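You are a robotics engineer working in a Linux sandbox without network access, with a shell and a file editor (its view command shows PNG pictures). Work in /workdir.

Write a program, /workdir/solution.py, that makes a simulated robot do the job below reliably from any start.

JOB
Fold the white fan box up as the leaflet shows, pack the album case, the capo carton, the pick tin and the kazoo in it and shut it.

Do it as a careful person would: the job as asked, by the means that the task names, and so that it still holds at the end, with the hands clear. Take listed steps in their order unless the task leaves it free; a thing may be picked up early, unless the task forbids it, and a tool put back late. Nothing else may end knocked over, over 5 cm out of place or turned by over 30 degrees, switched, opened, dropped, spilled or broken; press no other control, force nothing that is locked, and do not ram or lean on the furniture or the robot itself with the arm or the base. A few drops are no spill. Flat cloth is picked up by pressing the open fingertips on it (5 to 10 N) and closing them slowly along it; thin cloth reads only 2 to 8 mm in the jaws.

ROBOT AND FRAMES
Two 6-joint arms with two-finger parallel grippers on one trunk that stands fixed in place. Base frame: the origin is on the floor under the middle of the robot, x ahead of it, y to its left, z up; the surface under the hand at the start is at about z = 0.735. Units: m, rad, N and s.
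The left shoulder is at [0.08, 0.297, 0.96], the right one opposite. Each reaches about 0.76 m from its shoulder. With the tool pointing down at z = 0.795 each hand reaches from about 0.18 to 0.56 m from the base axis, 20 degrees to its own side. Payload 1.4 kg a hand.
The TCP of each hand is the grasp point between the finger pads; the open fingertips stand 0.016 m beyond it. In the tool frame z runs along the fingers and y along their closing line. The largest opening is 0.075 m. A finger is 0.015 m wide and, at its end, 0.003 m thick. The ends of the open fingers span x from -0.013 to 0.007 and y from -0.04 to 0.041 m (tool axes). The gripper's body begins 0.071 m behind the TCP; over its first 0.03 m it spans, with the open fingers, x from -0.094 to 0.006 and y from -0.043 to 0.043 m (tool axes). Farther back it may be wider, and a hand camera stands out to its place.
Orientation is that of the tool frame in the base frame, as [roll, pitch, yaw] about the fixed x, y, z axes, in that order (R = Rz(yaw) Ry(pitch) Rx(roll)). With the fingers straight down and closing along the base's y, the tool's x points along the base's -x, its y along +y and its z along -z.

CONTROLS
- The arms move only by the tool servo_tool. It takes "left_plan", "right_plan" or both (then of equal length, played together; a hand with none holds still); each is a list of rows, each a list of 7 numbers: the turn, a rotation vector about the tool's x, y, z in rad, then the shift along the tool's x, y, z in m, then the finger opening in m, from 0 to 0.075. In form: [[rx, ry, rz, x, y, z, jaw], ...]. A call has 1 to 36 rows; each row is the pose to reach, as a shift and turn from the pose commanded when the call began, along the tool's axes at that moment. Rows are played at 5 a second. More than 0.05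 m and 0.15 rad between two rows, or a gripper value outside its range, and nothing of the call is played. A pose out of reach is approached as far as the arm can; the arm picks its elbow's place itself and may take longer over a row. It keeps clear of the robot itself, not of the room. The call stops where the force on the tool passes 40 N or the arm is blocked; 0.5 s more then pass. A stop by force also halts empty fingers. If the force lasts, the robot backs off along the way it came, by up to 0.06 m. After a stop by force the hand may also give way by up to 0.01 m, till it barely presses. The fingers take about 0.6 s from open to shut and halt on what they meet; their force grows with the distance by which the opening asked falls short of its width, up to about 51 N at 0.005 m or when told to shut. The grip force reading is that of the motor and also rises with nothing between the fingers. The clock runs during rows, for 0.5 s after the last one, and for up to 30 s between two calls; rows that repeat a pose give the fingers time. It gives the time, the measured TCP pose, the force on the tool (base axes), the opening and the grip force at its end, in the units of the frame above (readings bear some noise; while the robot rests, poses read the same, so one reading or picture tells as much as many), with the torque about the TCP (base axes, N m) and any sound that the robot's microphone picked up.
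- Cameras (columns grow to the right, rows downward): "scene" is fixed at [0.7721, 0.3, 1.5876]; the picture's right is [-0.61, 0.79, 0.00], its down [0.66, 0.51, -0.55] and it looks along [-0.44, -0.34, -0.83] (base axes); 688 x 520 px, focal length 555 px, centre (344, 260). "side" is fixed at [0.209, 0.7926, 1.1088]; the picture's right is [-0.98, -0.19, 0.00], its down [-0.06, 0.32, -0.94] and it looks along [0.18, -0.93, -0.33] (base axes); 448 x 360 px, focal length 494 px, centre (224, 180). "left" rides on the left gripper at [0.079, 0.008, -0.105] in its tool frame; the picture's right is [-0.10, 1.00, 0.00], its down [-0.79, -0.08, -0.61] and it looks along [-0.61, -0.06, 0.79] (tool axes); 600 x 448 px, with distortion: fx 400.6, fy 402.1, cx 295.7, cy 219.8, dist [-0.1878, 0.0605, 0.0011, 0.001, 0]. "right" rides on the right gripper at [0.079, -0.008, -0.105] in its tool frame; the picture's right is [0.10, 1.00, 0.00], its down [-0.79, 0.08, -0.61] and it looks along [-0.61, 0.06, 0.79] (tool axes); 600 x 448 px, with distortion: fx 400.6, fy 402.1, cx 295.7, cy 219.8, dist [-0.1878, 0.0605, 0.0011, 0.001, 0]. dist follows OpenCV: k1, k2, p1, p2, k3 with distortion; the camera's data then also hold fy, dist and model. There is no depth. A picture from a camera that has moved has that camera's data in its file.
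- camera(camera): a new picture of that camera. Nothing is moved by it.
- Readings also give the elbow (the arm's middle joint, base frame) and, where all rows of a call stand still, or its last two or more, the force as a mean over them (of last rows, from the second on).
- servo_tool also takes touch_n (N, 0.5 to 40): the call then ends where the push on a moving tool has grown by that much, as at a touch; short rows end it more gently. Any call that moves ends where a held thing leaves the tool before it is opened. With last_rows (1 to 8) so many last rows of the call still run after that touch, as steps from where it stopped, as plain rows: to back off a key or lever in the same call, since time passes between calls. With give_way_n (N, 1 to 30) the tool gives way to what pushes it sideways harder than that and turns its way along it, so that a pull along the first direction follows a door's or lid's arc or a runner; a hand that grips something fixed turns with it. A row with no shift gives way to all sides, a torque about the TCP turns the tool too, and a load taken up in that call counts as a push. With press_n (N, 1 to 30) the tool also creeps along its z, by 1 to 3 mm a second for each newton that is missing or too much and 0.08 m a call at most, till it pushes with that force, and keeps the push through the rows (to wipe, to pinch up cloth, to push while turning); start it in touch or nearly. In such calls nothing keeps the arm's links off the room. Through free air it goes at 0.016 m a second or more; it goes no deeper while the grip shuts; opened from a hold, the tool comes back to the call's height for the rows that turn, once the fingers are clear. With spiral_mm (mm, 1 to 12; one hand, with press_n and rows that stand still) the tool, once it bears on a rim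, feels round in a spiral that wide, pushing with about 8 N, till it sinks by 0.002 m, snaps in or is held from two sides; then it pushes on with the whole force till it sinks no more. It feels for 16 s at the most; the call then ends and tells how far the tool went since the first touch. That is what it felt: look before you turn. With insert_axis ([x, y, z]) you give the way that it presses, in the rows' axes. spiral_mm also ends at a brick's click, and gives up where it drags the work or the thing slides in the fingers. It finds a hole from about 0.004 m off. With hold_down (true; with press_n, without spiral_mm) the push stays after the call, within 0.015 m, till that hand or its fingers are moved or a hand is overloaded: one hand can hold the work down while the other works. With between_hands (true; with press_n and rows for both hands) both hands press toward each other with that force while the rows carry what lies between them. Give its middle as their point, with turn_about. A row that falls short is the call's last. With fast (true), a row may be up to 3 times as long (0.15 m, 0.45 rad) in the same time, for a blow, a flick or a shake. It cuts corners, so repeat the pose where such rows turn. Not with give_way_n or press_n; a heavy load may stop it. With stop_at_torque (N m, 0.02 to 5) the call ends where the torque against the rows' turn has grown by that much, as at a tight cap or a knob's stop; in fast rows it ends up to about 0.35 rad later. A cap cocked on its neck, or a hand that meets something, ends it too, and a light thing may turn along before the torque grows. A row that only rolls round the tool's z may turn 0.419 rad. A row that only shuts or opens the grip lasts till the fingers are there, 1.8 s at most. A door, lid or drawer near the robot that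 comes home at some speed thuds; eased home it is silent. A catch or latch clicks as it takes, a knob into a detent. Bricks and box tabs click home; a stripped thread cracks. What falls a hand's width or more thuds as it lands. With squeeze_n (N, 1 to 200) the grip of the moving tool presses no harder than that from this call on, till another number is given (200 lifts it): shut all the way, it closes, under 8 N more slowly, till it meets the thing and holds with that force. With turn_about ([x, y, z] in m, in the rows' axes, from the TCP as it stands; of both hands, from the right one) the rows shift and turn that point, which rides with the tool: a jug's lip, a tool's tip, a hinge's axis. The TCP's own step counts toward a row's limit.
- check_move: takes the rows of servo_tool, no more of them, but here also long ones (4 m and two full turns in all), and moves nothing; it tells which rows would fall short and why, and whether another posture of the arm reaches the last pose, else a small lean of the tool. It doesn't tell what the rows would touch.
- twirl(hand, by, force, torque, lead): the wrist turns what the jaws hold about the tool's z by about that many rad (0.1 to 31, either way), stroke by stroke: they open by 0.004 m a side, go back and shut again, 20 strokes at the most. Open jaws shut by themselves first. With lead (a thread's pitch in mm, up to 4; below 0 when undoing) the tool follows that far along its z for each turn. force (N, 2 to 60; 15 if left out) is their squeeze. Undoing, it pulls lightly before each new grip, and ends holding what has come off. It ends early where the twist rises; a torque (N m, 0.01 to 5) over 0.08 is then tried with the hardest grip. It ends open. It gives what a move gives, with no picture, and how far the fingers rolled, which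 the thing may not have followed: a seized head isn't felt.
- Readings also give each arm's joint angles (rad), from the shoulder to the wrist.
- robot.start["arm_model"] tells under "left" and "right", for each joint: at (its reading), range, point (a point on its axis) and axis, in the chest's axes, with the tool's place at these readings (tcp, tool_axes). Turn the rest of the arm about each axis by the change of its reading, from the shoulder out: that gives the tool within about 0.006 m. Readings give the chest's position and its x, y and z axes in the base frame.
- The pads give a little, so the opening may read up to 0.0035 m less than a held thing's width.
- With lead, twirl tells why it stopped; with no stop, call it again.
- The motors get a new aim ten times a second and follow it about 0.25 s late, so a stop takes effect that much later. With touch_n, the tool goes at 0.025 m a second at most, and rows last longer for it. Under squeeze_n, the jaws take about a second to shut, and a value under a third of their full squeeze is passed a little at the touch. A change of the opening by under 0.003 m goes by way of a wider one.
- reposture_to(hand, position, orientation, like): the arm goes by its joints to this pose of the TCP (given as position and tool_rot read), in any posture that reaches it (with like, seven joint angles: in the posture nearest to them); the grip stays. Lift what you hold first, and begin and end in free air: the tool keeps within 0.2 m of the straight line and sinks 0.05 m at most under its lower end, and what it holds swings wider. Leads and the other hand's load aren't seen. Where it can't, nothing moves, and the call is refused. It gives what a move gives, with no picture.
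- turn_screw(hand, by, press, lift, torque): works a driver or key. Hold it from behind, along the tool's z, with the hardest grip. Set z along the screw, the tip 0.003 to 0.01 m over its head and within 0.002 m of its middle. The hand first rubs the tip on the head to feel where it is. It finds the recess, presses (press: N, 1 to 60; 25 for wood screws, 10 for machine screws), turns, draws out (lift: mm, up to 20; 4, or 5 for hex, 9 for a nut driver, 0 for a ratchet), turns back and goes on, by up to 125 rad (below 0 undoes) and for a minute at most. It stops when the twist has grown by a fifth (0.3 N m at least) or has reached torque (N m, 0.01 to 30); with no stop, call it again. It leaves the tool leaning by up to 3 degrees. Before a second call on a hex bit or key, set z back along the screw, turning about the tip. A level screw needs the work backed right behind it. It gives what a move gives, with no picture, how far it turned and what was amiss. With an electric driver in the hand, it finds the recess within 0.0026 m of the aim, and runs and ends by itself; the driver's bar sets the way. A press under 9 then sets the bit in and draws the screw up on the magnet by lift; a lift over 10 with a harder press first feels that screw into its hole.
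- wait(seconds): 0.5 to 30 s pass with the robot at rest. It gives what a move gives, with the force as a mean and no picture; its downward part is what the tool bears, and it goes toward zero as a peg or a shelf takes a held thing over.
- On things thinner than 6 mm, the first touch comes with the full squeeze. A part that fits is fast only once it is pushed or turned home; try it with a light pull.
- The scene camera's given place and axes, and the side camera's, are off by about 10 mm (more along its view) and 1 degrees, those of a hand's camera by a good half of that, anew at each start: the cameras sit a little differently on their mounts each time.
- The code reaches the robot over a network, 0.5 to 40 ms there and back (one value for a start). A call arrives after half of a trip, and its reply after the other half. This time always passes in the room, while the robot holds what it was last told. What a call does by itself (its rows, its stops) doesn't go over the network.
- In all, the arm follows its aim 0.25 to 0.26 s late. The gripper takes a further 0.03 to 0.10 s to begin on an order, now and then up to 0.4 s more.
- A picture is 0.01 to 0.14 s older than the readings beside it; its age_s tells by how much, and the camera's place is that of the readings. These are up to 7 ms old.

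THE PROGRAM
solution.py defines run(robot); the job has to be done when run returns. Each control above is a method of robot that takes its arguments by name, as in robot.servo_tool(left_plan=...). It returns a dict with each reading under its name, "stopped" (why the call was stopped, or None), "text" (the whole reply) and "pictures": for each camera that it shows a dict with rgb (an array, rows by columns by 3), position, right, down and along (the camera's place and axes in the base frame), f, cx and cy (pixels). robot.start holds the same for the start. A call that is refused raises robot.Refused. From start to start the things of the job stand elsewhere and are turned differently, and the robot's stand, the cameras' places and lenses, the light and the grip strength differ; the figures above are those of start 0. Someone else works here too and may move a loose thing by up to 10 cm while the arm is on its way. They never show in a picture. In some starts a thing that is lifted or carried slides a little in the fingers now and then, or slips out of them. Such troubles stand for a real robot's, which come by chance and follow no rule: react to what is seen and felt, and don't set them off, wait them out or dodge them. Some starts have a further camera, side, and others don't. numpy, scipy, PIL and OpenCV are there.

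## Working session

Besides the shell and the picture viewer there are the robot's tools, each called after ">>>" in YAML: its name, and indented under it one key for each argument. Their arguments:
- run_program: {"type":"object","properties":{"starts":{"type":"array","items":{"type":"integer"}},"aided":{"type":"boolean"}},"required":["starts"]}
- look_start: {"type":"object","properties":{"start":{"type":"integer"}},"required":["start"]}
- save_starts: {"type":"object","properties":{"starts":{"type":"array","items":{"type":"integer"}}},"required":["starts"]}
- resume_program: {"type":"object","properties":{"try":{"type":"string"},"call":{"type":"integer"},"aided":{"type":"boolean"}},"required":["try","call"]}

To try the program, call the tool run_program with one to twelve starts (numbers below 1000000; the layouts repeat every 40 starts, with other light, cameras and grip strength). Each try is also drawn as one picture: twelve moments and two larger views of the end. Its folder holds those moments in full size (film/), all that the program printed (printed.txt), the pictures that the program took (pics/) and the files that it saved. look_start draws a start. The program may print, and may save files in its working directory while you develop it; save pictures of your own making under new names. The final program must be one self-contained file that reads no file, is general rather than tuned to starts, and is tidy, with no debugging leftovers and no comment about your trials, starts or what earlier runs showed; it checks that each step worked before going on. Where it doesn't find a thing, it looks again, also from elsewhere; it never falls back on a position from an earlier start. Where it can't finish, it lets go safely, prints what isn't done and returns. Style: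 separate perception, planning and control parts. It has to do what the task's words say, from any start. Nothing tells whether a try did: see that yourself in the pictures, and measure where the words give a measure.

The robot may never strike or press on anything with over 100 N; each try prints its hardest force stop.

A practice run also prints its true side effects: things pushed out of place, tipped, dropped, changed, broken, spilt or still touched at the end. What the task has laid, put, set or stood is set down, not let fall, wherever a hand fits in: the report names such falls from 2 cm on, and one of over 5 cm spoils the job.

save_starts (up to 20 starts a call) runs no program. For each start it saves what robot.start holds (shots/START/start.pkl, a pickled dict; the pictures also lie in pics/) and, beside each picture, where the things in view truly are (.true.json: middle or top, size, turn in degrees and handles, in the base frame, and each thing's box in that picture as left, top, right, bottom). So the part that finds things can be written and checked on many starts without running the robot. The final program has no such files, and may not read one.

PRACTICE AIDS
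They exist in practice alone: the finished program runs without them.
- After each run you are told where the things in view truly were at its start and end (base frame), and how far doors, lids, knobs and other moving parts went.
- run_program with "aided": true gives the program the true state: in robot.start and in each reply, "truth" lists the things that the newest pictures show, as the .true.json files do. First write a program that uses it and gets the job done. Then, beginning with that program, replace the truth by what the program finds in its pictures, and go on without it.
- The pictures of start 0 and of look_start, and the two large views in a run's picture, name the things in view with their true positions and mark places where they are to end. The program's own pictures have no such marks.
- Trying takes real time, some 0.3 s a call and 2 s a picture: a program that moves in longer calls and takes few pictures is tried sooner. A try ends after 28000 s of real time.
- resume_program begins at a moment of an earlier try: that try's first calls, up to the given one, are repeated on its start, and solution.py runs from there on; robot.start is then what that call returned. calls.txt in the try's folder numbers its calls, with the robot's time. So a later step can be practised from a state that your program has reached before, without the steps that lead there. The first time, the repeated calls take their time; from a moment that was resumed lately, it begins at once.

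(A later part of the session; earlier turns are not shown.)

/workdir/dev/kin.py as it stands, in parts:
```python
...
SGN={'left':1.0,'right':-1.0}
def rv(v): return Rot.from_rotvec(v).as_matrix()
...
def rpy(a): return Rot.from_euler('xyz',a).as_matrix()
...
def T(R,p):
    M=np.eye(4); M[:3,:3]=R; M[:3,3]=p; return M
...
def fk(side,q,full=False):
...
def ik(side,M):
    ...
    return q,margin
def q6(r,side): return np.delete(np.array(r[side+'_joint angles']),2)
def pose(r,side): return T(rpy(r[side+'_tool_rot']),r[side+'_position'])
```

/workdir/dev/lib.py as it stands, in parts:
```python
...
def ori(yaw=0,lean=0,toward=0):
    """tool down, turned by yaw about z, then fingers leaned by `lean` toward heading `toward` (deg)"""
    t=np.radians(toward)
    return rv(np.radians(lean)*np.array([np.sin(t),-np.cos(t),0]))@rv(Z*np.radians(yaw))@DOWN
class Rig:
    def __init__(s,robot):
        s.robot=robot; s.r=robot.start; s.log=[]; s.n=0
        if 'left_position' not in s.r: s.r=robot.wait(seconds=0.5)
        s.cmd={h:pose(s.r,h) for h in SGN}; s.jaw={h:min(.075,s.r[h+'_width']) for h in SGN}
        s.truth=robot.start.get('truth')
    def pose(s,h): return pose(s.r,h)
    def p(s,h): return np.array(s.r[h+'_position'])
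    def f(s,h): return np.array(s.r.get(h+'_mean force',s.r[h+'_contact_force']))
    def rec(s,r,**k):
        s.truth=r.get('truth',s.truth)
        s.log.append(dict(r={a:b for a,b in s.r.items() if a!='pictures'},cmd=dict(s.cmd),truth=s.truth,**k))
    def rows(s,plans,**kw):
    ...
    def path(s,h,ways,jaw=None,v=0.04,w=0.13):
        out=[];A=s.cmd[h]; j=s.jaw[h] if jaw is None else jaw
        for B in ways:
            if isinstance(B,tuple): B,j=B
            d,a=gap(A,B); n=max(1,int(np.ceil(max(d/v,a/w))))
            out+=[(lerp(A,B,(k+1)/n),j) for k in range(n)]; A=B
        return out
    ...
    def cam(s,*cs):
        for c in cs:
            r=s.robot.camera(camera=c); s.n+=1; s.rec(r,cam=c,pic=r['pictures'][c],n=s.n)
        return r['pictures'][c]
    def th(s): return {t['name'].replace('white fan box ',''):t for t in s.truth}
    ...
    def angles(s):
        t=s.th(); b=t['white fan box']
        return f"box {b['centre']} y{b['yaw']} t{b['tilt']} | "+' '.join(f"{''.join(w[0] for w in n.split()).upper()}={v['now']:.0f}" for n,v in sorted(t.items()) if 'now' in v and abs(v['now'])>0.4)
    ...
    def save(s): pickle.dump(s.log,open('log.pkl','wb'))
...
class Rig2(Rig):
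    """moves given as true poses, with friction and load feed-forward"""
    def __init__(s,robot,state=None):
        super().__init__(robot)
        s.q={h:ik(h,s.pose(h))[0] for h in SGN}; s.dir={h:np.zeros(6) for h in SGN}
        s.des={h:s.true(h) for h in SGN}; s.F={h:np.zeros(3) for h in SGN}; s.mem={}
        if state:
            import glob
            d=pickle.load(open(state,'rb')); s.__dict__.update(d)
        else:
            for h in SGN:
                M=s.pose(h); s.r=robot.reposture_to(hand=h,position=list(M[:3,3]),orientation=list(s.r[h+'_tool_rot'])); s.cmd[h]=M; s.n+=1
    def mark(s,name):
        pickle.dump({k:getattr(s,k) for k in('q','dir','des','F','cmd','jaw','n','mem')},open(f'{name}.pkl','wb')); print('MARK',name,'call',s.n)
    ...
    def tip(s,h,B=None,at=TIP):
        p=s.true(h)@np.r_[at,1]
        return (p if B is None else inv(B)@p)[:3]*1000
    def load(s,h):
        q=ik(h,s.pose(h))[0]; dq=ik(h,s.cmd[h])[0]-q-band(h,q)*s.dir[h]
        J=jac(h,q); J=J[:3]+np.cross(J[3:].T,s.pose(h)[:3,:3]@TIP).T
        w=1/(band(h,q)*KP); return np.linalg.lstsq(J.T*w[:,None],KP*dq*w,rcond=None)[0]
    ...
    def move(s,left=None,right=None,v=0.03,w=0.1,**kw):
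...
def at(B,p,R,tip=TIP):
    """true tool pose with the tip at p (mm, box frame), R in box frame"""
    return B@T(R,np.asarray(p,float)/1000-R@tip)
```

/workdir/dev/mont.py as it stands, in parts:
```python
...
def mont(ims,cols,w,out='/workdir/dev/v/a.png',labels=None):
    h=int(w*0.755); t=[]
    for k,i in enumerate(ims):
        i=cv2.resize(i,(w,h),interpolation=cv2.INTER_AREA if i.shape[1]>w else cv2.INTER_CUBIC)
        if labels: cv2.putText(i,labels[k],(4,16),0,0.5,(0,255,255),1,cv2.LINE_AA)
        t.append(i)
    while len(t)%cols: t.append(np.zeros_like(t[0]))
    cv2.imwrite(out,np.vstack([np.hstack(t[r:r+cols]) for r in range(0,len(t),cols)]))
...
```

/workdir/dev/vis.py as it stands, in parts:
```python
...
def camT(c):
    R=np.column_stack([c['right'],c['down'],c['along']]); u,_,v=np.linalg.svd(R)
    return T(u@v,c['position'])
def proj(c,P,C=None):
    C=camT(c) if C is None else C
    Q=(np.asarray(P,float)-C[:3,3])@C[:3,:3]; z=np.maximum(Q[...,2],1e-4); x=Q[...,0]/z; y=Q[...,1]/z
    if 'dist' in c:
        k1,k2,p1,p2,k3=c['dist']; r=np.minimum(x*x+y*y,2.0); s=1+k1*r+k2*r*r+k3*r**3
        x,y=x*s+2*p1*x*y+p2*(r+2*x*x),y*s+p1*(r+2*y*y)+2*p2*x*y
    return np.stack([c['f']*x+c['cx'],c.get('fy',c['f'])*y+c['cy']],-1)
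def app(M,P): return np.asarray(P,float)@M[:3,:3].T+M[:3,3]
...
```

```bash
cd /workdir; sed -n 1,40p runs/012_start0/solution.py 2>/dev/null; ls runs/012_start0 runs/012_start0/pics; sed -n 1,12p runs/012_start0/calls.txt | cut -c1-200; cat dev/mont.py dev/vis.py; cat dev/fit0.py
```

```text
import sys; sys.path.insert(0,'/workdir/dev')
from lib import *
def run(robot):
    g=Rig2(robot); B=T(rv(Z*np.radians(8.0)),[0.3352,-0.064,0.735]); Rb=B[:3,:3]
    np.set_printoptions(precision=1)
    def ang(n): return g.th()[n]['now']
    try:
        RL=ori(-50,35,-50)
        R=ori(90,5,180); tp=np.array([0.003,-.0375,.016]); A=lambda p: at(B,p,R,tp); v=-20
        g.move(right=[dict(M=A([153,v,100]),jaw=.075)])
        g.move(left=[dict(M=at(B,[-25,20,60],RL),jaw=0.07),at(B,[-25,20,10],RL)])
        g.move(left=[dict(M=at(B,[-25,20,3],RL),F=[0,0,-20])]); g.cam('side')
        for Fin in (8,10,12):
            g.move(right=[dict(M=A([151,v,30]),F=[0,0,0]),A([151,v,8])])
            g.move(right=[dict(M=A([151,v,-1]),F=[0,0,-1])]); p0=g.tip('right',B,tp)
            g.move(right=[dict(M=A([142,v,p0[2]]),F=Rb@[-2,0,-1],n=4)]); p=g.tip('right',B,tp)
            W=[dict(M=A(p),F=Rb@[-Fin,0,0],n=2)]
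            for a in (8,16,24,32,40,48):
                t=np.radians(a); d=np.array([np.cos(t),0,np.sin(t)])
                W.append(dict(M=A(p+53*(d-X)),F=Rb@(-Fin*d*(1 if a<30 else .7)+min(4,a/4)*np.cross(d,Y)),n=1))
            g.move(right=W); print(Fin,'top',g.tip('right',B,tp),g.load('right'),g.angles()); g.cam('side')
            g.move(right=[dict(M=A([150,v,45]),F=[0,0,0],n=6)]); print('   released',g.angles())
            if ang('left side')>8: break
        else: return
        R=ori(0,8,0); tp=np.array([0.007,0,.016]); v=-50
        g.move(right=[dict(M=g.des['right']@T(np.eye(3),[0,0,-.04]))]); g.move(right=[dict(M=A([165,v,80]),jaw=0),A([155,v,1])]); g.mark('under')
        for a in (50,70,90,105,120,135,150):
            t=np.radians(a); d=np.array([np.cos(t),0,np.sin(t)]); a0=np.radians(ang('left side'))
            z0=max(1,min(30,53*np.sin(a0)-14))
            p=np.array([91.5+53*np.cos(t),v,53*np.sin(t)-16]) if a<90 else np.array([91.5+42*np.cos(t),v,42*np.sin(t)])
            g.move(right=[A([91.5+53*np.cos(a0)+6,v,z0]),dict(M=A(p),F=Rb@(3*np.cross(d,Y)),n=8)]); s=f"{g.tip('right',B,tp)} {g.load('right')} {ang('left side')}"
            g.move(right=[dict(M=A([p[0]+40,v,p[2]+(15 if a>110 else 0)]),F=[0,0,0],n=6)]); print(a,s,'->',g.angles())
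        g.cam('side'); g.wait(10); print(g.angles()); g.wait(30); print(g.angles())
    finally: g.save()
runs/012_start0:
calls.txt
film
film.png
log.pkl
pics
printed.txt
solution.py
under.pkl

runs/012_start0/pics:
000_left.json
000_left.png
000_right.json
000_right.png
000_scene.json
000_scene.png
000_side.json
000_side.png
008_side.json
008_side.png
014_side.json
014_side.png
021_side.json
021_side.png
028_side.json
028_side.png
051_side.json
051_side.png
1 0.8 s reposture_to
2 1.5 s reposture_to
3 5.5 s servo_tool
4 9.0 s servo_tool
5 10.6 s servo_tool
6 10.6 s camera
7 11.9 s servo_tool
8 12.7 s servo_tool
9 14.0 s servo_tool
10 16.1 s servo_tool
11 16.2 s camera
12 17.9 s servo_tool
import sys,glob,cv2,numpy as np
def mont(ims,cols,w,out='/workdir/dev/v/a.png',labels=None):
    h=int(w*0.755); t=[]
    for k,i in enumerate(ims):
        i=cv2.resize(i,(w,h),interpolation=cv2.INTER_AREA if i.shape[1]>w else cv2.INTER_CUBIC)
        if labels: cv2.putText(i,labels[k],(4,16),0,0.5,(0,255,255),1,cv2.LINE_AA)
        t.append(i)
    while len(t)%cols: t.append(np.zeros_like(t[0]))
    cv2.imwrite(out,np.vstack([np.hstack(t[r:r+cols]) for r in range(0,len(t),cols)]))
if __name__=='__main__':
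    cols,w=int(sys.argv[1]),int(sys.argv[2]); fs=sys.argv[3:]
    mont([cv2.imread(f) for f in fs],cols,w,labels=[f.split('/')[-1][:-4] for f in fs])
import json,pickle,cv2,numpy as np
from kin import *
def load(f):
    c=json.load(open(f[:-4]+'.json')); c['rgb']=cv2.imread(f)[:,:,::-1].copy(); return c
def camT(c):
    R=np.column_stack([c['right'],c['down'],c['along']]); u,_,v=np.linalg.svd(R)
    return T(u@v,c['position'])
def proj(c,P,C=None):
    C=camT(c) if C is None else C
    Q=(np.asarray(P,float)-C[:3,3])@C[:3,:3]; z=np.maximum(Q[...,2],1e-4); x=Q[...,0]/z; y=Q[...,1]/z
    if 'dist' in c:
        k1,k2,p1,p2,k3=c['dist']; r=np.minimum(x*x+y*y,2.0); s=1+k1*r+k2*r*r+k3*r**3
        x,y=x*s+2*p1*x*y+p2*(r+2*x*x),y*s+p1*(r+2*y*y)+2*p2*x*y
    return np.stack([c['f']*x+c['cx'],c.get('fy',c['f'])*y+c['cy']],-1)
def app(M,P): return np.asarray(P,float)@M[:3,:3].T+M[:3,3]
def rect(c,B,ur,vr_,res,z=0.003,C=None):
    u=np.arange(ur[0],ur[1],res); v=np.arange(vr_[0],vr_[1],res)
    V,U=np.meshgrid(v,u); px=proj(c,app(B,np.stack([U,V,np.full_like(U,z)],-1)),C).astype(np.float32)
    return cv2.remap(c['rgb'],px[...,0],px[...,1],cv2.INTER_CUBIC)
import sys,glob; sys.path.insert(0,'/workdir/dev')
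from vis import *
from scipy.optimize import least_squares
from scipy.ndimage import map_coordinates, gaussian_filter
TH=0.0025
# half outline, u>=0, mm, card on the left-hand side going along list (counter-clockwise)
HALF=[[(0,-332),(71,-332),(83,-289)],[(89,-280),(131,-263),(131,-190)],[(133,-137),(144,-120),(144,-80)],[(145,-76),(145,76)],[(144,80),(144,120),(133,137),(96,137)],[(87.5,143),(87.5,192),(68,192)],[(64,194.5),(35,194.5)],[(31,192),(0,192)],[(96,-137),(133,-137)],
 [(32,71.5),(32,76.5),(68,76.5),(68,71.5),(32,71.5)]]
def segs(H):
    S=[]
    for ch in H:
        for a,b in zip(ch[:-1],ch[1:]): S.append((a,b))
    return np.array(S,float)/1000
def samples(S,step=0.003):
    P=[];N=[];I=[]
    for k,(a,b) in enumerate(S):
        L=np.linalg.norm(b-a); n=max(1,int(L/step)); d=(b-a)/L
        for f in (np.arange(n)+.5)/n:
            for m in (1,-1):
                p=a+f*(b-a); P.append([m*p[0],p[1],TH]); N.append([m*d[1],-d[0],0]); I.append(k)
    return np.array(P),np.array(N),np.array(I)
def feat(c):
    im=c['rgb'].astype(np.float32)
    return gaussian_filter(np.log(im[...,2]+8),0.7)
def handmask(c):
    g=c['rgb'].max(2); m=(g<70).astype(np.uint8); m=cv2.morphologyEx(m,cv2.MORPH_OPEN,np.ones((7,7)))
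    return cv2.dilate(m,np.ones((15,15)))>0
def match(c,F,mask,C,P,N,rng):
    a=proj(c,P,C); t=np.cross(N,Z); tt=proj(c,P+t*1e-3,C)-a; n=np.stack([tt[:,1],-tt[:,0]],1); n/=np.linalg.norm(n,axis=1,keepdims=True)+1e-9
    n*=np.sign(((proj(c,P+N*1e-3,C)-a)*n).sum(1))[:,None]
    H,W=F.shape; ok=(a[:,0]>4)&(a[:,0]<W-5)&(a[:,1]>4)&(a[:,1]<H-5)
    s=np.arange(-rng,rng+.1,.5); tv=np.stack([-n[:,1],n[:,0]],1)
    pr=0
    for o in (-1.5,0,1.5):
        q=a[:,None]+s[None,:,None]*n[:,None]+o*tv[:,None]
        pr=pr+map_coordinates(F,[q[...,1],q[...,0]],order=1,mode='nearest')/3
    g=-(pr[:,4:]-pr[:,:-4]); s=s[2:-2]
    g=np.where(map_coordinates(mask.astype(np.uint8),[q[...,1],q[...,0]],order=0,mode='nearest')[:,2:-2]>0,0,g)
    k=np.clip(g.argmax(1),1,len(s)-2); i=np.arange(len(k)); g0,g1,g2=g[i,k-1],g[i,k],g[i,k+1]
    d=s[k]+0.5*np.clip(0.5*(g0-g2)/np.minimum(g0-2*g1+g2,-1e-6),-1,1)
    ok&=(g1>0.07)&(g0>0)&(g2>0)
    return ok,a+d[:,None]*n,n
def fitpose(c,C,P,N,ranges=(40,25,15,8,5,4,4)):
    F=feat(c); mask=handmask(c); C0=C
    for rng in ranges:
        ok,e,n=match(c,F,mask,C,P,N,rng)
        def res(x):
            Cx=C@T(rv(x[:3]),x[3:]); D=inv(C0)@Cx
            return np.r_[((proj(c,P[ok],Cx)-e[ok])*n[ok]).sum(1),vr(D[:3,:3])/0.05*rng/8,D[:3,3]/0.015*rng/8]
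        x=least_squares(res,np.zeros(6),loss='cauchy',f_scale=rng/8).x
        C=C@T(rv(x[:3]),x[3:])
    r=res(np.zeros(6))[:-6]
    return C,ok,e,n,r
if __name__=='__main__':
    np.set_printoptions(precision=1,suppress=True,linewidth=170)
    L=[l for l in pickle.load(open('/workdir/runs/004_start0/log.pkl','rb')) if l.get('cam') in('left','right')][:-1]
    B=T(rv(Z*np.radians(8.0)),[0.3352,-0.064,0.735])
    S=segs(HALF); Cs=[inv(B)@camT(l['pic']) for l in L]
    for it in range(5):
        P,N,I=samples(S); acc=[[] for _ in S]
        for j,l in enumerate(L):
            c=l['pic']; Cs[j],ok,e,n,r=fitpose(c,Cs[j],P,N,*([(4,4)] if it else []))
            l['fit']=(ok.sum(),np.median(abs(r)))
            sc=((proj(c,P+N*1e-3,Cs[j])-proj(c,P,Cs[j]))*n).sum(1)
            if l['fit'][1]<0.8:
                for k,p,v in zip(I[ok],P[ok],-r/sc[ok]): acc[k].append((abs(p[0]),p[1],v))
        for k,a in enumerate(acc):
            a=np.array(a)
            if len(a)<8: continue
            A,Bb=S[k]; d=Bb-A; f=(a[:,:2]-A)@d/(d@d); nn=unit([d[1],-d[0]])
            if abs(d).min()<1e-6: x=np.median(a[:,2])*np.ones(2)
            else: x=least_squares(lambda x:x[0]*(1-f)+x[1]*f-a[:,2],[0,0],loss='cauchy',f_scale=.3).x
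            S[k]+=np.outer(x,nn)/1000
    print((S*1000).reshape(-1,4))
    for l,C in zip(L,Cs):
        h=l['cam']; E=pose(l['r'],h); Cr=camT(l['pic']); Et=B@C@inv(Cr)@E
        print(h,l['fit'][0],round(l['fit'][1],2),'dp',(Et[:3,3]-E[:3,3])*1000,'dr world',np.degrees(vr(Et[:3,:3]@E[:3,:3].T)),'dr tool',np.degrees(vr(E[:3,:3].T@Et[:3,:3])),'dq',np.degrees(ik(h,Et)[0]-ik(h,E)[0]))
    pickle.dump((S,Cs),open('/workdir/dev/fit0.pkl','wb'))
    acc=0;w=0
    for l,C in zip(L,Cs):
        c=dict(l['pic']); m=(~handmask(c)).astype(np.float32)
        c['rgb']=np.dstack([np.log(c['rgb']+8.).astype(np.float32)*m[...,None],m]); o=rect(c,np.eye(4),(-.155,.155),(-.34,.205),0.0003,TH,C)
        acc=acc+o[...,:3]; w=w+o[...,3:]
    im=np.clip(np.exp(acc/np.maximum(w,1e-3))*1.3,0,255).astype(np.uint8)[:,:,::-1].copy()
    for u in range(-150,160,10): cv2.putText(im,str(u),(0,int((u+155)/.3)+4),0,.4,(0,0,255)); cv2.line(im,(30,int((u+155)/.3)),(45,int((u+155)/.3)),(0,0,255))
    for v in range(-320,220,20): cv2.putText(im,str(v),(int((v+340)/.3)-12,12),0,.4,(0,0,255)); cv2.line(im,(int((v+340)/.3),15),(int((v+340)/.3),30),(0,0,255))
    cv2.imwrite('/workdir/dev/v/a.png',im)
```

```bash
cd /workdir; cat > solution.py <<'E'
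import sys; sys.path.insert(0,'/workdir/dev')
from lib import *
def run(robot):
    g=Rig2(robot); B=T(rv(Z*np.radians(8.0)),[0.3352,-0.064,0.735]); Rb=B[:3,:3]
    np.set_printoptions(precision=1)
    def ang(n): return g.th()[n]['now']
    try:
        RL=ori(-60,25,-60)
        g.move(right=[dict(M=at(B,[-150,-60,120],ori(0,0,0)),jaw=0)])
        g.move(left=[dict(M=at(B,[20,30,60],RL),jaw=0.07),at(B,[20,30,10],RL)])
        g.move(left=[dict(M=at(B,[20,30,3],RL),F=[0,0,-25])]); g.cam('side','scene'); g.mark('hold')
        # friction of a fingertip on the held card
        R=ori(-60,0,0); A=lambda p: at(B,p,R)
        for N in (5,10):
            g.move(right=[A([-40,-230,30]),A([-40,-230,8])]); g.move(right=[dict(M=A([-40,-230,2]),F=[0,0,-N],n=3)]); o=[]
            for k in range(5):
                g.move(right=[dict(M=A([-40,-230+15*(k+1),2]),n=3)]); l=Rb.T@g.load('right'); o.append(f"{g.tip('right',B)[1]:.0f}:{l[1]:.1f}/{-l[2]:.1f}")
            print('drag',N,o,g.angles()); g.move(right=[dict(M=A([-40,-170,30]),F=[0,0,0])])
        v=-30
        for name,R,tp,jaw in (('pad',ori(-90,0,0),[.003,-.02,.016],.04),('pad-4',ori(-90,4,180),[.003,-.02,.016],.04),('pad+8',ori(-90,8,0),[.003,-.02,.016],.04)):
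            tp=np.array(tp); A=lambda p: at(B,p,R,tp)
            if name=='pad': g.move(right=[dict(M=A([-155,v,60]),jaw=jaw)]); print(g.tip('right',B,tp),g.tip('right',B,tp*[1,-1,1]))
            if name!='pad+8': continue
            for F in (4,6,8):
                g.move(right=[dict(M=A([-153,v,20]),F=[0,0,0],jaw=jaw),A([-153,v,6])])
                g.move(right=[dict(M=A([-153,v,-1]),F=[0,0,-3])]); p0=g.tip('right',B,tp)
                g.move(right=[dict(M=A([-144,v,p0[2]]),F=Rb@[F,0,-2],n=4)]); p=g.tip('right',B,tp); o=[]
                for k in range(1,9):
                    g.move(right=[dict(M=A(p+[0,0,1.2*k]),F=Rb@[F,0,.4*k],n=1)]); a=ang('right side'); o.append(f"{g.tip('right',B,tp)[2]-p[2]:.1f}:{a}")
                    if g.tip('right',B,tp)[0]>p[0]+5: break
                print(name,F,p,o)
            g.cam('side')
    finally: g.save()
E
```

```text
(no output)
```

>>> run_program:
  starts: [0]
  aided: true

```text
start 0: the program crashed; ended at 29 s after 23 calls; force stops 0; side effects: fan box is still touched; picture: runs/015_start0/film.png
truly, at the start (base frame, m): white fan box middle [0.335, -0.064, 0.736], turned -172.0 degrees; album case middle [0.357, 0.255, 0.754], turned -84.0 degrees; white fan box inside top [0.335, -0.066, 0.738], turned -172.0 degrees; capo carton middle [0.432, 0.265, 0.755], turned -81.0 degrees; pick tin middle [0.279, 0.245, 0.753], turned -87.0 degrees; kazoo middle [0.501, 0.274, 0.756], turned -86.0 degrees; white fan box right side middle [0.218, -0.081, 0.736], turned to 0.0 degrees (shut 90.0, open 0.0); white fan box front wall middle [0.32, 0.043, 0.736], turned to -0.0 degrees (shut 90.0, open 0.0); white fan box right front ear middle [0.203, 0.026, 0.736], turned to -0.0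 degrees (shut 90.0, open 0.0); white fan box wall top middle [0.316, 0.073, 0.736], turned to -0.0 degrees (shut 90.0, open 0.0); white fan box inner wall middle [0.312, 0.102, 0.736], turned to 0.0 degrees (shut 90.0, open 0.0); white fan box right back ear middle [0.233, -0.187, 0.736], turned to 0.0 degrees (shut 90.0, open 0.0); white fan box back wall middle [0.35, -0.171, 0.736], turned to -0.0 degrees (shut 90.0, open 0.0); white fan box left side middle [0.452, -0.048, 0.736], turned to 0.0 degrees (shut 90.0, open 0.0); white fan box left front ear middle [0.437, 0.059, 0.736], turned to -0.0 degrees (shut 90.0, open 0.0); goods board middle [0.39, 0.259, 0.739], turned -82.0 degrees
truly, at the end (base frame, m): white fan box middle [0.335, -0.064, 0.736], turned -172.0 degrees; album case middle [0.357, 0.255, 0.754], turned -84.0 degrees; white fan box inside top [0.335, -0.066, 0.738], turned -172.0 degrees; capo carton middle [0.432, 0.265, 0.755], turned -81.0 degrees; pick tin middle [0.279, 0.245, 0.753], turned -87.0 degrees; kazoo middle [0.501, 0.274, 0.756], turned -86.0 degrees; white fan box lid middle [0.364, -0.273, 0.737], turned to -0.0 degrees (shut 90.0, open 0.0); white fan box front wall middle [0.32, 0.043, 0.736], turned to 0.0 degrees (shut 90.0, open 0.0); white fan box back wall middle [0.35, -0.171, 0.736], turned to 0.0 degrees (shut 90.0, open 0.0); white fan box right lid wing middle [0.258, -0.291, 0.737], turned to 0.0 degrees (shut 90.0, open 0.0); white fan box wall top middle [0.316, 0.073, 0.737], turned to -0.0 degrees (shut 90.0, open 0.0); white fan box right back ear middle [0.233, -0.187, 0.737], turned to 0.0 degrees (shut 90.0, open 0.0); white fan box left side middle [0.452, -0.048, 0.736], turned to 0.0 degrees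 (shut 90.0, open 0.0); white fan box left front ear middle [0.437, 0.059, 0.737], turned to 0.0 degrees (shut 90.0, open 0.0); white fan box inner wall middle [0.312, 0.102, 0.737], turned to -0.0 degrees (shut 90.0, open 0.0); white fan box right side middle [0.218, -0.08, 0.736], turned to 0.0 degrees (shut 90.0, open 0.0)
truly, parts that move: white fan box right side turns from 90 (shut) to 0 (open) degrees: 0 at the start, 0 to 0 on the way, 0 at the end; white fan box front wall turns from 90 (shut) to 0 (open) degrees: -0 at the start, -0 to -0 on the way, 0 at the end; white fan box right front ear turns from 90 (shut) to 0 (open) degrees: -0 at the start, -0 to -0 on the way, 0 at the end; white fan box wall top turns from 90 (shut) to 0 (open) degrees: -0 at the start, -0 to -0 on the way, -0 at the end; white fan box inner wall turns from 90 (shut) to 0 (open) degrees: 0 at the start, 0 to 0 on the way, -0 at the end; white fan box right back ear turns from 90 (shut) to 0 (open) degrees: 0 at the start, 0 to 0 on the way, 0 at the end; white fan box back wall turns from 90 (shut) to 0 (open) degrees: -0 at the start, -0 to -0 on the way, 0 at the end; white fan box left side turns from 90 (shut) to 0 (open) degrees: 0 at the start, 0 to 0 on the way, 0 at the end
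MARK hold call 7
drag 5 ['-227:3.1/7.7', '-224:6.0/8.9', '-198:3.5/6.6', '-197:6.8/8.5', '-165:2.5/3.5'] box [0.335, -0.064, 0.736] y-172.0 t0 | 
drag 10 ['-230:3.6/13.2', '-229:6.7/15.1', '-228:9.6/14.3', '-214:10.1/14.2', '-199:10.4/14.1'] box [0.335, -0.064, 0.736] y-172.0 t0 | 
Traceback (most recent call last):
  File "solution.py", line 22, in run
    if name=='pad': g.move(right=[dict(M=A([-155,v,60]),jaw=jaw)]); print(g.tip('right',B,tp),g.tip('right',B,tp*[1,-1,1]))
                    ~~~~~~^^^^^^^^^^^^^^^^^^^^^^^^^^^^^^^^^^^^^^^^
  File "/workdir/dev/lib.py", line 119, in move
    if worst<-0.05: raise RuntimeError(f'out of reach {h} {worst:.2f}')
                    ^^^^^^^^^^^^^^^^^^^^^^^^^^^^^^^^^^^^^^^^^^^^^^^^^^^
RuntimeError: out of reach right -0.16
```

```bash
cd /workdir; cat > dev/dry.py <<'E'
"""kinematic stand-in: catches exceptions, row limits and reach before a real try"""
import sys,os,pickle,json,glob,runpy; sys.path.insert(0,'/workdir/dev')
from kin import *
class Refused(Exception): pass
class Dry:
    Refused=Refused
    def __init__(s,n,state=None):
        s.start=pickle.load(open(f'/workdir/shots/{n}/start.pkl','rb')); from layouts import L
        s.truth=list(L[n].values()); s.start['truth']=s.truth
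        s.M={h:pose(s.start,h) for h in SGN}; s.j={h:.075 for h in SGN}; s.n=0; s.t=0
        if state:
            d=pickle.load(open(state,'rb')); s.M=dict(d['cmd']); s.start.update(s.r())
    def r(s):
        s.n+=1; o=dict(stopped=None,text='',truth=s.truth,time=s.t)
        for h,M in s.M.items():
            o.update({h+'_position':list(M[:3,3]),h+'_tool_rot':list(Rot.from_matrix(M[:3,:3]).as_euler('xyz')),h+'_width':s.j[h],h+'_contact_force':[0,0,0],h+'_grip_force':0,h+'_joint angles':list(np.insert(ik(h,M)[0],2,0))})
        return o
    def servo_tool(s,**k):
        for h in SGN:
            pl=k.get(h+'_plan')
            if pl: assert len(pl)<=36; s.M[h]=s.M[h]@T(rv(pl[-1][:3]),pl[-1][3:6]); s.j[h]=pl[-1][6]; n=len(pl)
        s.t+=.2*n+.5; return s.r()
    def reposture_to(s,hand,position,orientation,**k): s.M[hand]=T(rpy(orientation),position); return s.r()
    def wait(s,seconds): s.t+=seconds; return s.r()
    def camera(s,camera): s.n+=1; return dict(pictures=s.start['pictures'],truth=s.truth)
if __name__=='__main__':
    os.makedirs('/tmp/dry',exist_ok=True); os.chdir('/tmp/dry'); r=Dry(int(sys.argv[1]),*sys.argv[2:]); import io,contextlib
    with contextlib.redirect_stdout(io.StringIO()): runpy.run_path('/workdir/solution.py')['run'](r)
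    print('dry ok',r.n,'calls',round(r.t),'s')
E
cat > solution.py <<'E'
import sys; sys.path.insert(0,'/workdir/dev')
from lib import *
def run(robot):
    g=Rig2(robot,'/workdir/runs/015_start0/hold.pkl'); B=T(rv(Z*np.radians(8.0)),[0.3352,-0.064,0.735]); Rb=B[:3,:3]
    np.set_printoptions(precision=1)
    def ang(n): return g.th().get(n,{}).get('now',0)
    try:
        g.cam('scene')
        v=-30
        for name,R,tp,jaw in (('pad+5',ori(90,5,0),[.003,.0375,.016],.075),('x',ori(180-45,0,0),[.007,0,.016],0),('pad+20',ori(90,20,0),[.003,.0375,.016],.075)):
            tp=np.array(tp); A=lambda p: at(B,p,R,tp)
            g.move(right=[dict(M=A([-155,v,60]),F=[0,0,0],jaw=jaw)])
            for F in (4,6,8):
                g.move(right=[dict(M=A([-153,v,20]),F=[0,0,0],jaw=jaw),A([-153,v,6])])
                g.move(right=[dict(M=A([-153,v,-1]),F=[0,0,-3])]); p0=g.tip('right',B,tp)
                g.move(right=[dict(M=A([-144,v,p0[2]]),F=Rb@[F,0,-2],n=4)]); p=g.tip('right',B,tp); o=[]
                for k in range(1,9):
                    g.move(right=[dict(M=A(p+[0,0,1.2*k]),F=Rb@[F,0,.4*k],n=1)]); a=ang('right side'); o.append(f"{g.tip('right',B,tp)[2]-p[2]:.1f}:{a}")
                    if g.tip('right',B,tp)[0]>p[0]+5: break
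                print(name,F,p0,p,' '.join(o))
            g.cam('scene')
    finally: g.save()
E
python3 dev/dry.py 0 /workdir/runs/015_start0/hold.pkl
```

```text
dry ok 44 calls 43 s
```

>>> resume_program:
  try: "015_start0"
  call: 7
  aided: true

```text
start 0: the program ran to its end; ended at 81 s after 92 calls; force stops 2, the hardest at 53 N; side effects: none; picture: runs/016_start0/film.png
truly, at the start (base frame, m): white fan box middle [0.335, -0.064, 0.736], turned -172.0 degrees; album case middle [0.357, 0.255, 0.754], turned -84.0 degrees; white fan box inside top [0.335, -0.066, 0.738], turned -172.0 degrees; capo carton middle [0.432, 0.265, 0.755], turned -81.0 degrees; pick tin middle [0.279, 0.245, 0.753], turned -87.0 degrees; kazoo middle [0.501, 0.274, 0.756], turned -86.0 degrees; white fan box right side middle [0.218, -0.081, 0.736], turned to 0.0 degrees (shut 90.0, open 0.0); white fan box front wall middle [0.32, 0.043, 0.736], turned to -0.0 degrees (shut 90.0, open 0.0); white fan box right front ear middle [0.203, 0.026, 0.736], turned to -0.0 degrees (shut 90.0, open 0.0); white fan box wall top middle [0.316, 0.073, 0.736], turned to -0.0 degrees (shut 90.0, open 0.0); white fan box inner wall middle [0.312, 0.102, 0.736], turned to 0.0 degrees (shut 90.0, open 0.0); white fan box right back ear middle [0.233, -0.187, 0.736], turned to 0.0 degrees (shut 90.0, open 0.0); white fan box back wall middle [0.35, -0.171, 0.736], turned to -0.0 degrees (shut 90.0, open 0.0); white fan box left side middle [0.452, -0.048, 0.736], turned to 0.0 degrees (shut 90.0, open 0.0); white fan box left front ear middle [0.437, 0.059, 0.736], turned to -0.0 degrees (shut 90.0, open 0.0); goods board middle [0.39, 0.259, 0.739],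 turned -82.0 degrees
truly, at the end (base frame, m): white fan box middle [0.327, -0.064, 0.736], turned -174.0 degrees; album case middle [0.357, 0.255, 0.754], turned -84.0 degrees; white fan box inside top [0.327, -0.065, 0.738], turned -174.0 degrees; capo carton middle [0.432, 0.265, 0.755], turned -81.0 degrees; pick tin middle [0.279, 0.245, 0.753], turned -87.0 degrees; kazoo middle [0.501, 0.274, 0.756], turned -86.0 degrees; white fan box right side middle [0.21, -0.077, 0.737], turned to 0.0 degrees (shut 90.0, open 0.0); white fan box front wall middle [0.315, 0.044, 0.736], turned to 0.0 degrees (shut 90.0, open 0.0); white fan box left side middle [0.445, -0.051, 0.737], turned to 0.0 degrees (shut 90.0, open 0.0); white fan box wall top middle [0.312, 0.073, 0.737], turned to 0.0 degrees (shut 90.0, open 0.0); white fan box left front ear middle [0.432, 0.056, 0.737], turned to 0.0 degrees (shut 90.0, open 0.0); white fan box right back ear middle [0.222, -0.184, 0.737], turned to 0.6 degrees (shut 90.0, open 0.0); white fan box back wall middle [0.339, -0.171, 0.736], turned to -0.0 degrees (shut 90.0, open 0.0); white fan box right front ear middle [0.198, 0.03, 0.737], turned to 0.1 degrees (shut 90.0, open 0.0); white fan box inner wall middle [0.308, 0.103, 0.737], turned to 0.0 degrees (shut 90.0, open 0.0); white fan box left back ear middle [0.457, -0.157, 0.737], turned to 0.0 degrees (shut 90.0, open 0.0)
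truly, parts that move: white fan box right side turns from 90 (shut) to 0 (open) degrees: 0 at the start, -0.1 to 0 on the way, 0 at the end; white fan box front wall turns from 90 (shut) to 0 (open) degrees: -0 at the start, -0 to -0 on the way, 0 at the end; white fan box right front ear turns from 90 (shut) to 0 (open) degrees: -0 at the start, -0 to 0.1 on the way, 0.1 at the end; white fan box wall top turns from 90 (shut) to 0 (open) degrees: -0 at the start, -0 to -0 on the way, 0 at the end; white fan box inner wall turns from 90 (shut) to 0 (open) degrees: 0 at the start, 0 to 0 on the way, 0 at the end; white fan box right back ear turns from 90 (shut) to 0 (open) degrees: 0 at the start, 0 to 0.6 on the way, 0.6 at the end; white fan box back wall turns from 90 (shut) to 0 (open) degrees: -0 at the start, -0 to -0 on the way, -0 at the end; white fan box left side turns from 90 (shut) to 0 (open) degrees: 0 at the start, 0 to 0 on the way, 0 at the end
  stopped: stopped in row 10 (right hand): the arm was blocked (arm near the robot's body); the commanded pose is now the measured one
  stopped: stopped in row 6 (right hand): the arm was blocked; the commanded pose is now the measured one
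  stopped: stopped in row 3 (right hand): the arm was blocked; the commanded pose is now the measured one
pad+5 4 [-149.6  -31.3   44.2] [-134.1  -39.3   40.1] -1.1:0.0
  stopped: stopped in row 2 (left hand): the arm was blocked (arm near the other arm); the commanded pose is now the measured one
  stopped: stopped in row 1 (left hand): the arm was blocked (hand on the other arm); the commanded pose is now the measured one
pad+5 6 [-136.1  -20.1    4.4] [-133.6  -20.2    5.1] 0.1:-0.0 0.1:-0.0 0.2:-0.0 0.2:-0.0 0.2:-0.0 0.3:-0.0 0.3:-0.0 0.3:-0.0
  stopped: stopped in row 1 (right hand): the arm was blocked (hand on the other arm); the commanded pose is now the measured one
pad+5 8 [-132.9  -20.6    5.4] [-132.9  -20.6    5.4] 0.0:-0.0 -0.0:-0.0 0.1:-0.0 0.2:-0.0 0.2:-0.0 0.3:-0.0 0.3:-0.0 0.3:-0.0
  stopped: stopped in row 3 (right hand): the force on the tool passed its limit at 50 N (the readings are from after the stop); the commanded pose is now the measured one
x 4 [-92.7 -23.1   5. ] [-91.3 -24.6   5.3] -0.0:0.0 0.1:0.0 0.1:0.0 0.1:0.0 0.7:0.0 0.7:0.0 1.5:0.0 1.5:0.0
x 6 [-97.5 -24.2   5.5] [-94.8 -25.9   6.1] 0.3:0.0 0.3:0.0 0.3:0.0 0.3:0.0 0.3:0.0 0.3:0.0 0.3:0.0 0.3:0.0
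x 8 [-96.4 -23.3   4.8] [-94.1 -24.8   5.3] 0.0:0.0 0.0:0.0 0.1:0.0 0.1:0.0 0.1:0.0 0.1:0.0 0.1:0.0 0.1:0.0
  stopped: stopped in row 3 (right hand): the force on the tool passed its limit at 53 N (the readings are from after the stop) (hand on the robot's body); the commanded pose is now the measured one
pad+20 4 [-119.6  -11.8    5.6] [-112.8  -11.3    8.3] 3.5:0.0
pad+20 6 [-102.8   -6.8   11.3] [-101.5   -7.1   12.1] -0.1:0.0 -0.1:0.0 1.2:0.0 1.2:0.0 1.3:0.0 1.3:0.0 1.3:0.0 1.3:0.0
pad+20 8 [-102.1   -4.7   15.7] [-100.6   -4.    18.2] 0.1:0.0 0.1:0.0 0.1:0.0 0.2:0.0 0.2:0.0 0.2:0.0 0.3:0.0 0.3:0.0
```

View /workdir/runs/016_start0/film.png

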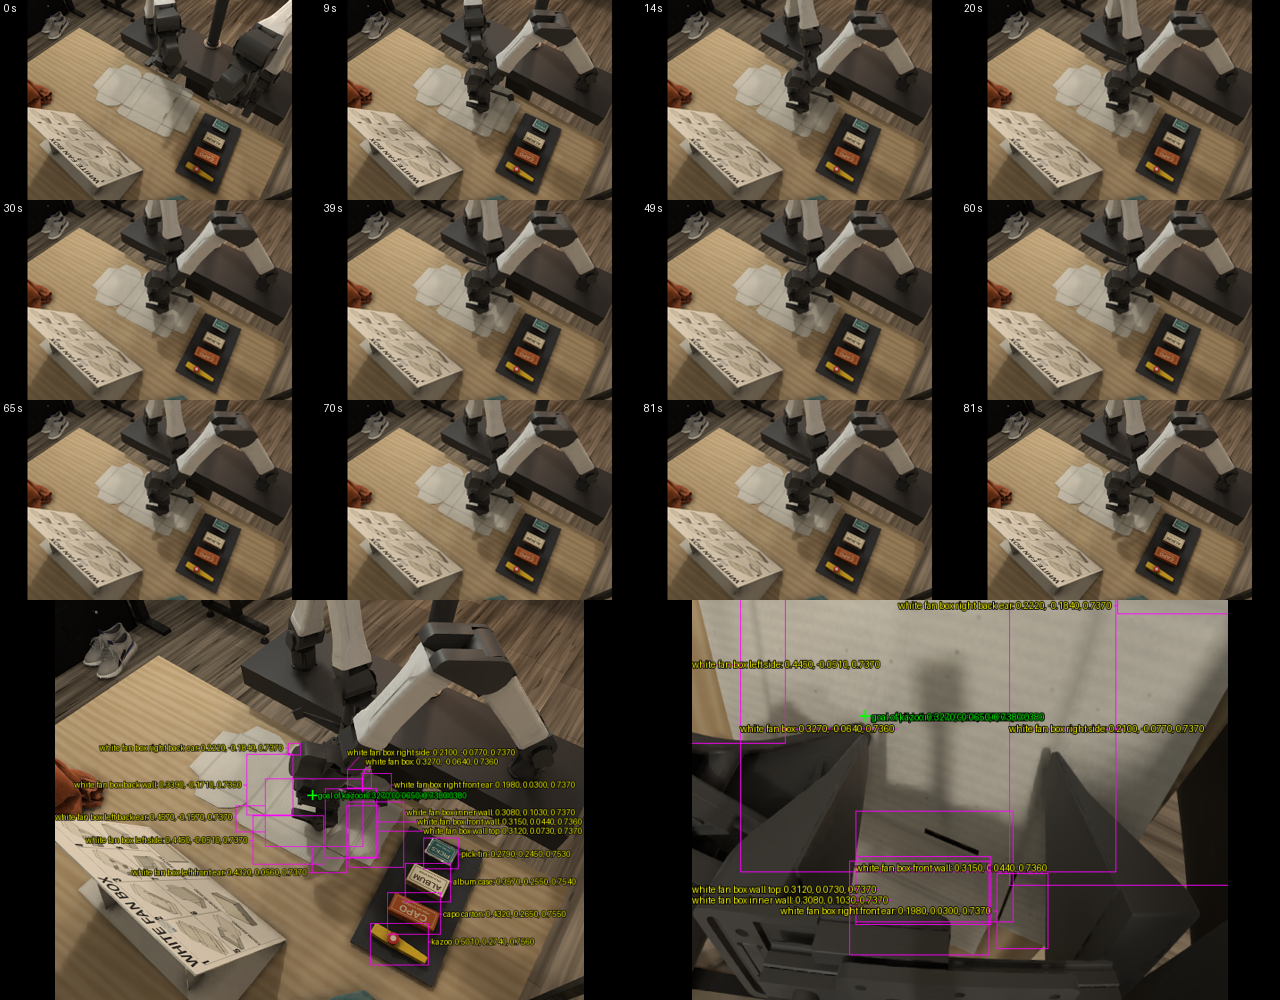

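```bash
cd /workdir; cat > dev/model.py <<'E'
from kin import *
# boxes: (frame, lo, hi); frames: tool, j5 (wrist centre, before roll), j4 (wrist link), fore, upper
def frames(h,q):
    M,pts,ax=fk(h,q,True); a=ax[1]
    def fr(p,d): return T(np.column_stack([np.cross(a,d),a,d]),p)
    psi=-SGN[h]*q[0]; r=np.array([np.cos(psi),np.sin(psi),0]); d=lambda t:np.sin(t)*r+np.cos(t)*Z
    return dict(tool=M,j5=T(M[:3,:3]@rv(SGN[h]*Z*q[5]),pts[4]),j4=fr(pts[3],d(q[1]+q[2]+q[3])),fore=fr(pts[2],d(q[1]+q[2])),upper=fr(pts[1],d(q[1])),base=fr(pts[0],Z))
BOX=[('tool',(-.094,-.05,-.1),(.006,.05,-.071)),('tool',(-.078,-.034,-.145),(-.01,.034,-.1)),('tool',(.07,-.022,-.13),(.1,.022,-.1)),
 ('j5',(-.03,-.03,-.03),(.03,.03,.03)),('j4',(-.075,-.03,.04),(-.03,.03,.105)),('j4',(-.03,-.035,-.03),(.03,.035,.04)),
 ('fore',(-.09,-.033,.0),(-.03,.033,.245)),('upper',(-.035,-.04,-.03),(.035,.04,.3)),('base',(-.04,-.04,-.05),(.06,.04,.04))]
WORLD=[((-.12,-.4,.85),(.12,.4,.893))]
def corners(lo,hi): return np.array([[x,y,z] for x in(lo[0],hi[0]) for y in(lo[1],hi[1]) for z in(lo[2],hi[2])])
EDG=[(0,1),(2,3),(4,5),(6,7),(0,2),(1,3),(4,6),(5,7),(0,4),(1,5),(2,6),(3,7)]
E
cat > dev/over.py <<'E'
import sys; sys.path.insert(0,'/workdir/dev')
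from vis import *; from model import *; import mont
def draw(c,r,k=2,cal=None):
    im=cv2.resize(np.clip(255*(c['rgb'][:,:,::-1]/255.)**0.6,0,255).astype(np.uint8),None,fx=k,fy=k,interpolation=cv2.INTER_CUBIC)
    def box(M,lo,hi,col):
        P=app(M,corners(lo,hi)); C=camT(c)
        for a,b in EDG:
            Q=np.linspace(P[a],P[b],12); Q=Q[(Q-C[:3,3])@C[:3,2]>.03]
            if len(Q)>1: cv2.polylines(im,[((proj(c,Q)+.5)*k).astype(np.int32)],False,col,1,cv2.LINE_AA)
    for h in SGN:
        q=q6(r,h); F=frames(h,cal(h,q) if cal else q)
        for f,lo,hi in BOX: box(F[f],lo,hi,dict(tool=(0,255,0),j5=(0,255,255),j4=(0,0,255),fore=(255,0,0),upper=(255,255,0),base=(255,0,255))[f])
    for lo,hi in WORLD: box(np.eye(4),lo,hi,(0,128,255))
    return im
if __name__=='__main__':
    ims=[]
    for a in sys.argv[1:]:
        n,cam=a.split(':'); r=pickle.load(open(f'/workdir/shots/{n}/start.pkl','rb')); ims.append(draw(r['pictures'][cam],r))
    mont.mont(ims,2,900,labels=sys.argv[1:])
E
python3 - <<'E'
import pickle,numpy as np
for n in range(40):
    r=pickle.load(open(f'/workdir/shots/{n}/start.pkl','rb'))
    print(n,np.round(r['pictures']['scene']['position'],2),np.round(r['pictures']['side']['position'],2),end=' | ' if n%2==0 else '\n')
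E
python3 dev/over.py 0:scene 0:side 2:scene 2:side
```

```text
0 [0.77 0.3  1.59] [0.21 0.79 1.11] | 1 [ 0.12 -0.75  1.32] [0.18 0.74 1.16]
2 [ 0.19 -1.1   1.51] [0.31 0.68 1.2 ] | 3 [ 0.44 -0.74  1.55] [ 0.04 -0.9   1.07]
4 [-0.5  -1.15  1.91] [0.43 0.74 1.23] | 5 [ 0.1  -1.06  1.61] [ 0.55 -0.92  1.15]
6 [ 0.05 -0.75  1.41] [-0.37 -1.51  1.23] | 7 [ 0.31 -0.81  1.41] [-0.05 -1.23  1.12]
8 [-0.36 -0.7   1.85] [-0.07 -0.91  1.15] | 9 [ 0.54 -0.74  1.51] [ 0.05 -0.87  1.13]
10 [ 0.13 -1.13  1.61] [0.08 0.63 1.23] | 11 [ 0.72 -0.47  1.63] [ 0.07 -0.89  1.05]
12 [ 0.46 -0.95  1.57] [ 0.06 -1.45  1.12] | 13 [-0.13 -0.79  1.36] [ 0.81 -0.97  1.08]
14 [-0.34 -1.31  1.89] [-0.26 -1.19  1.25] | 15 [0.77 0.19 1.58] [-0.02 -0.98  1.06]
16 [ 0.36 -0.89  1.38] [0.11 0.59 1.04] | 17 [ 0.09 -1.02  1.59] [ 0.66 -1.25  1.28]
18 [ 0.63 -0.82  1.49] [ 0.17 -0.95  1.06] | 19 [ 0.46 -0.84  1.62] [ 0.29 -1.12  1.11]
20 [-0.03 -1.4   1.87] [ 0.22 -0.94  1.22] | 21 [ 0.75 -0.34  1.61] [0.33 0.79 1.18]
22 [ 0.08 -0.72  1.45] [0.39 0.69 1.26] | 23 [0.73 0.33 1.6 ] [-0.03 -0.7   1.18]
24 [ 0.01 -0.75  1.35] [0.41 0.78 1.21] | 25 [ 0.24 -0.67  1.59] [-0.02 -1.58  1.45]
26 [ 0.11 -0.75  1.43] [0.18 0.75 1.07] | 27 [ 0.3  -0.81  1.55] [-0.31 -1.16  1.25]
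28 [0.06 0.67 1.98] [ 0.09 -1.01  1.11] | 29 [ 0.31 -0.69  1.63] [ 0.39 -1.32  1.36]
30 [0.72 0.21 1.62] [ 0.35 -1.01  1.12] | 31 [ 0.09 -0.89  1.34] [0.11 0.69 1.12]
32 [-0.47 -1.31  1.68] [ 0.08 -0.89  1.26] | 33 [ 0.08 -0.77  1.46] [0.35 0.78 1.12]
34 [ 0.25 -0.82  1.38] [-0.19 -1.52  1.35] | 35 [ 0.44 -0.82  1.55] [ 0.26 -1.37  1.15]
36 [ 0.32 -0.88  1.45] [-0.   -1.64  1.5 ] | 37 [0.39 0.69 1.64] [ 0.53 -0.95  1.25]
38 [ 0.04 -0.73  1.63] [0.06 0.74 1.08] | 39 [0.8  0.39 1.47] [-0.22 -1.22  1.22]
```

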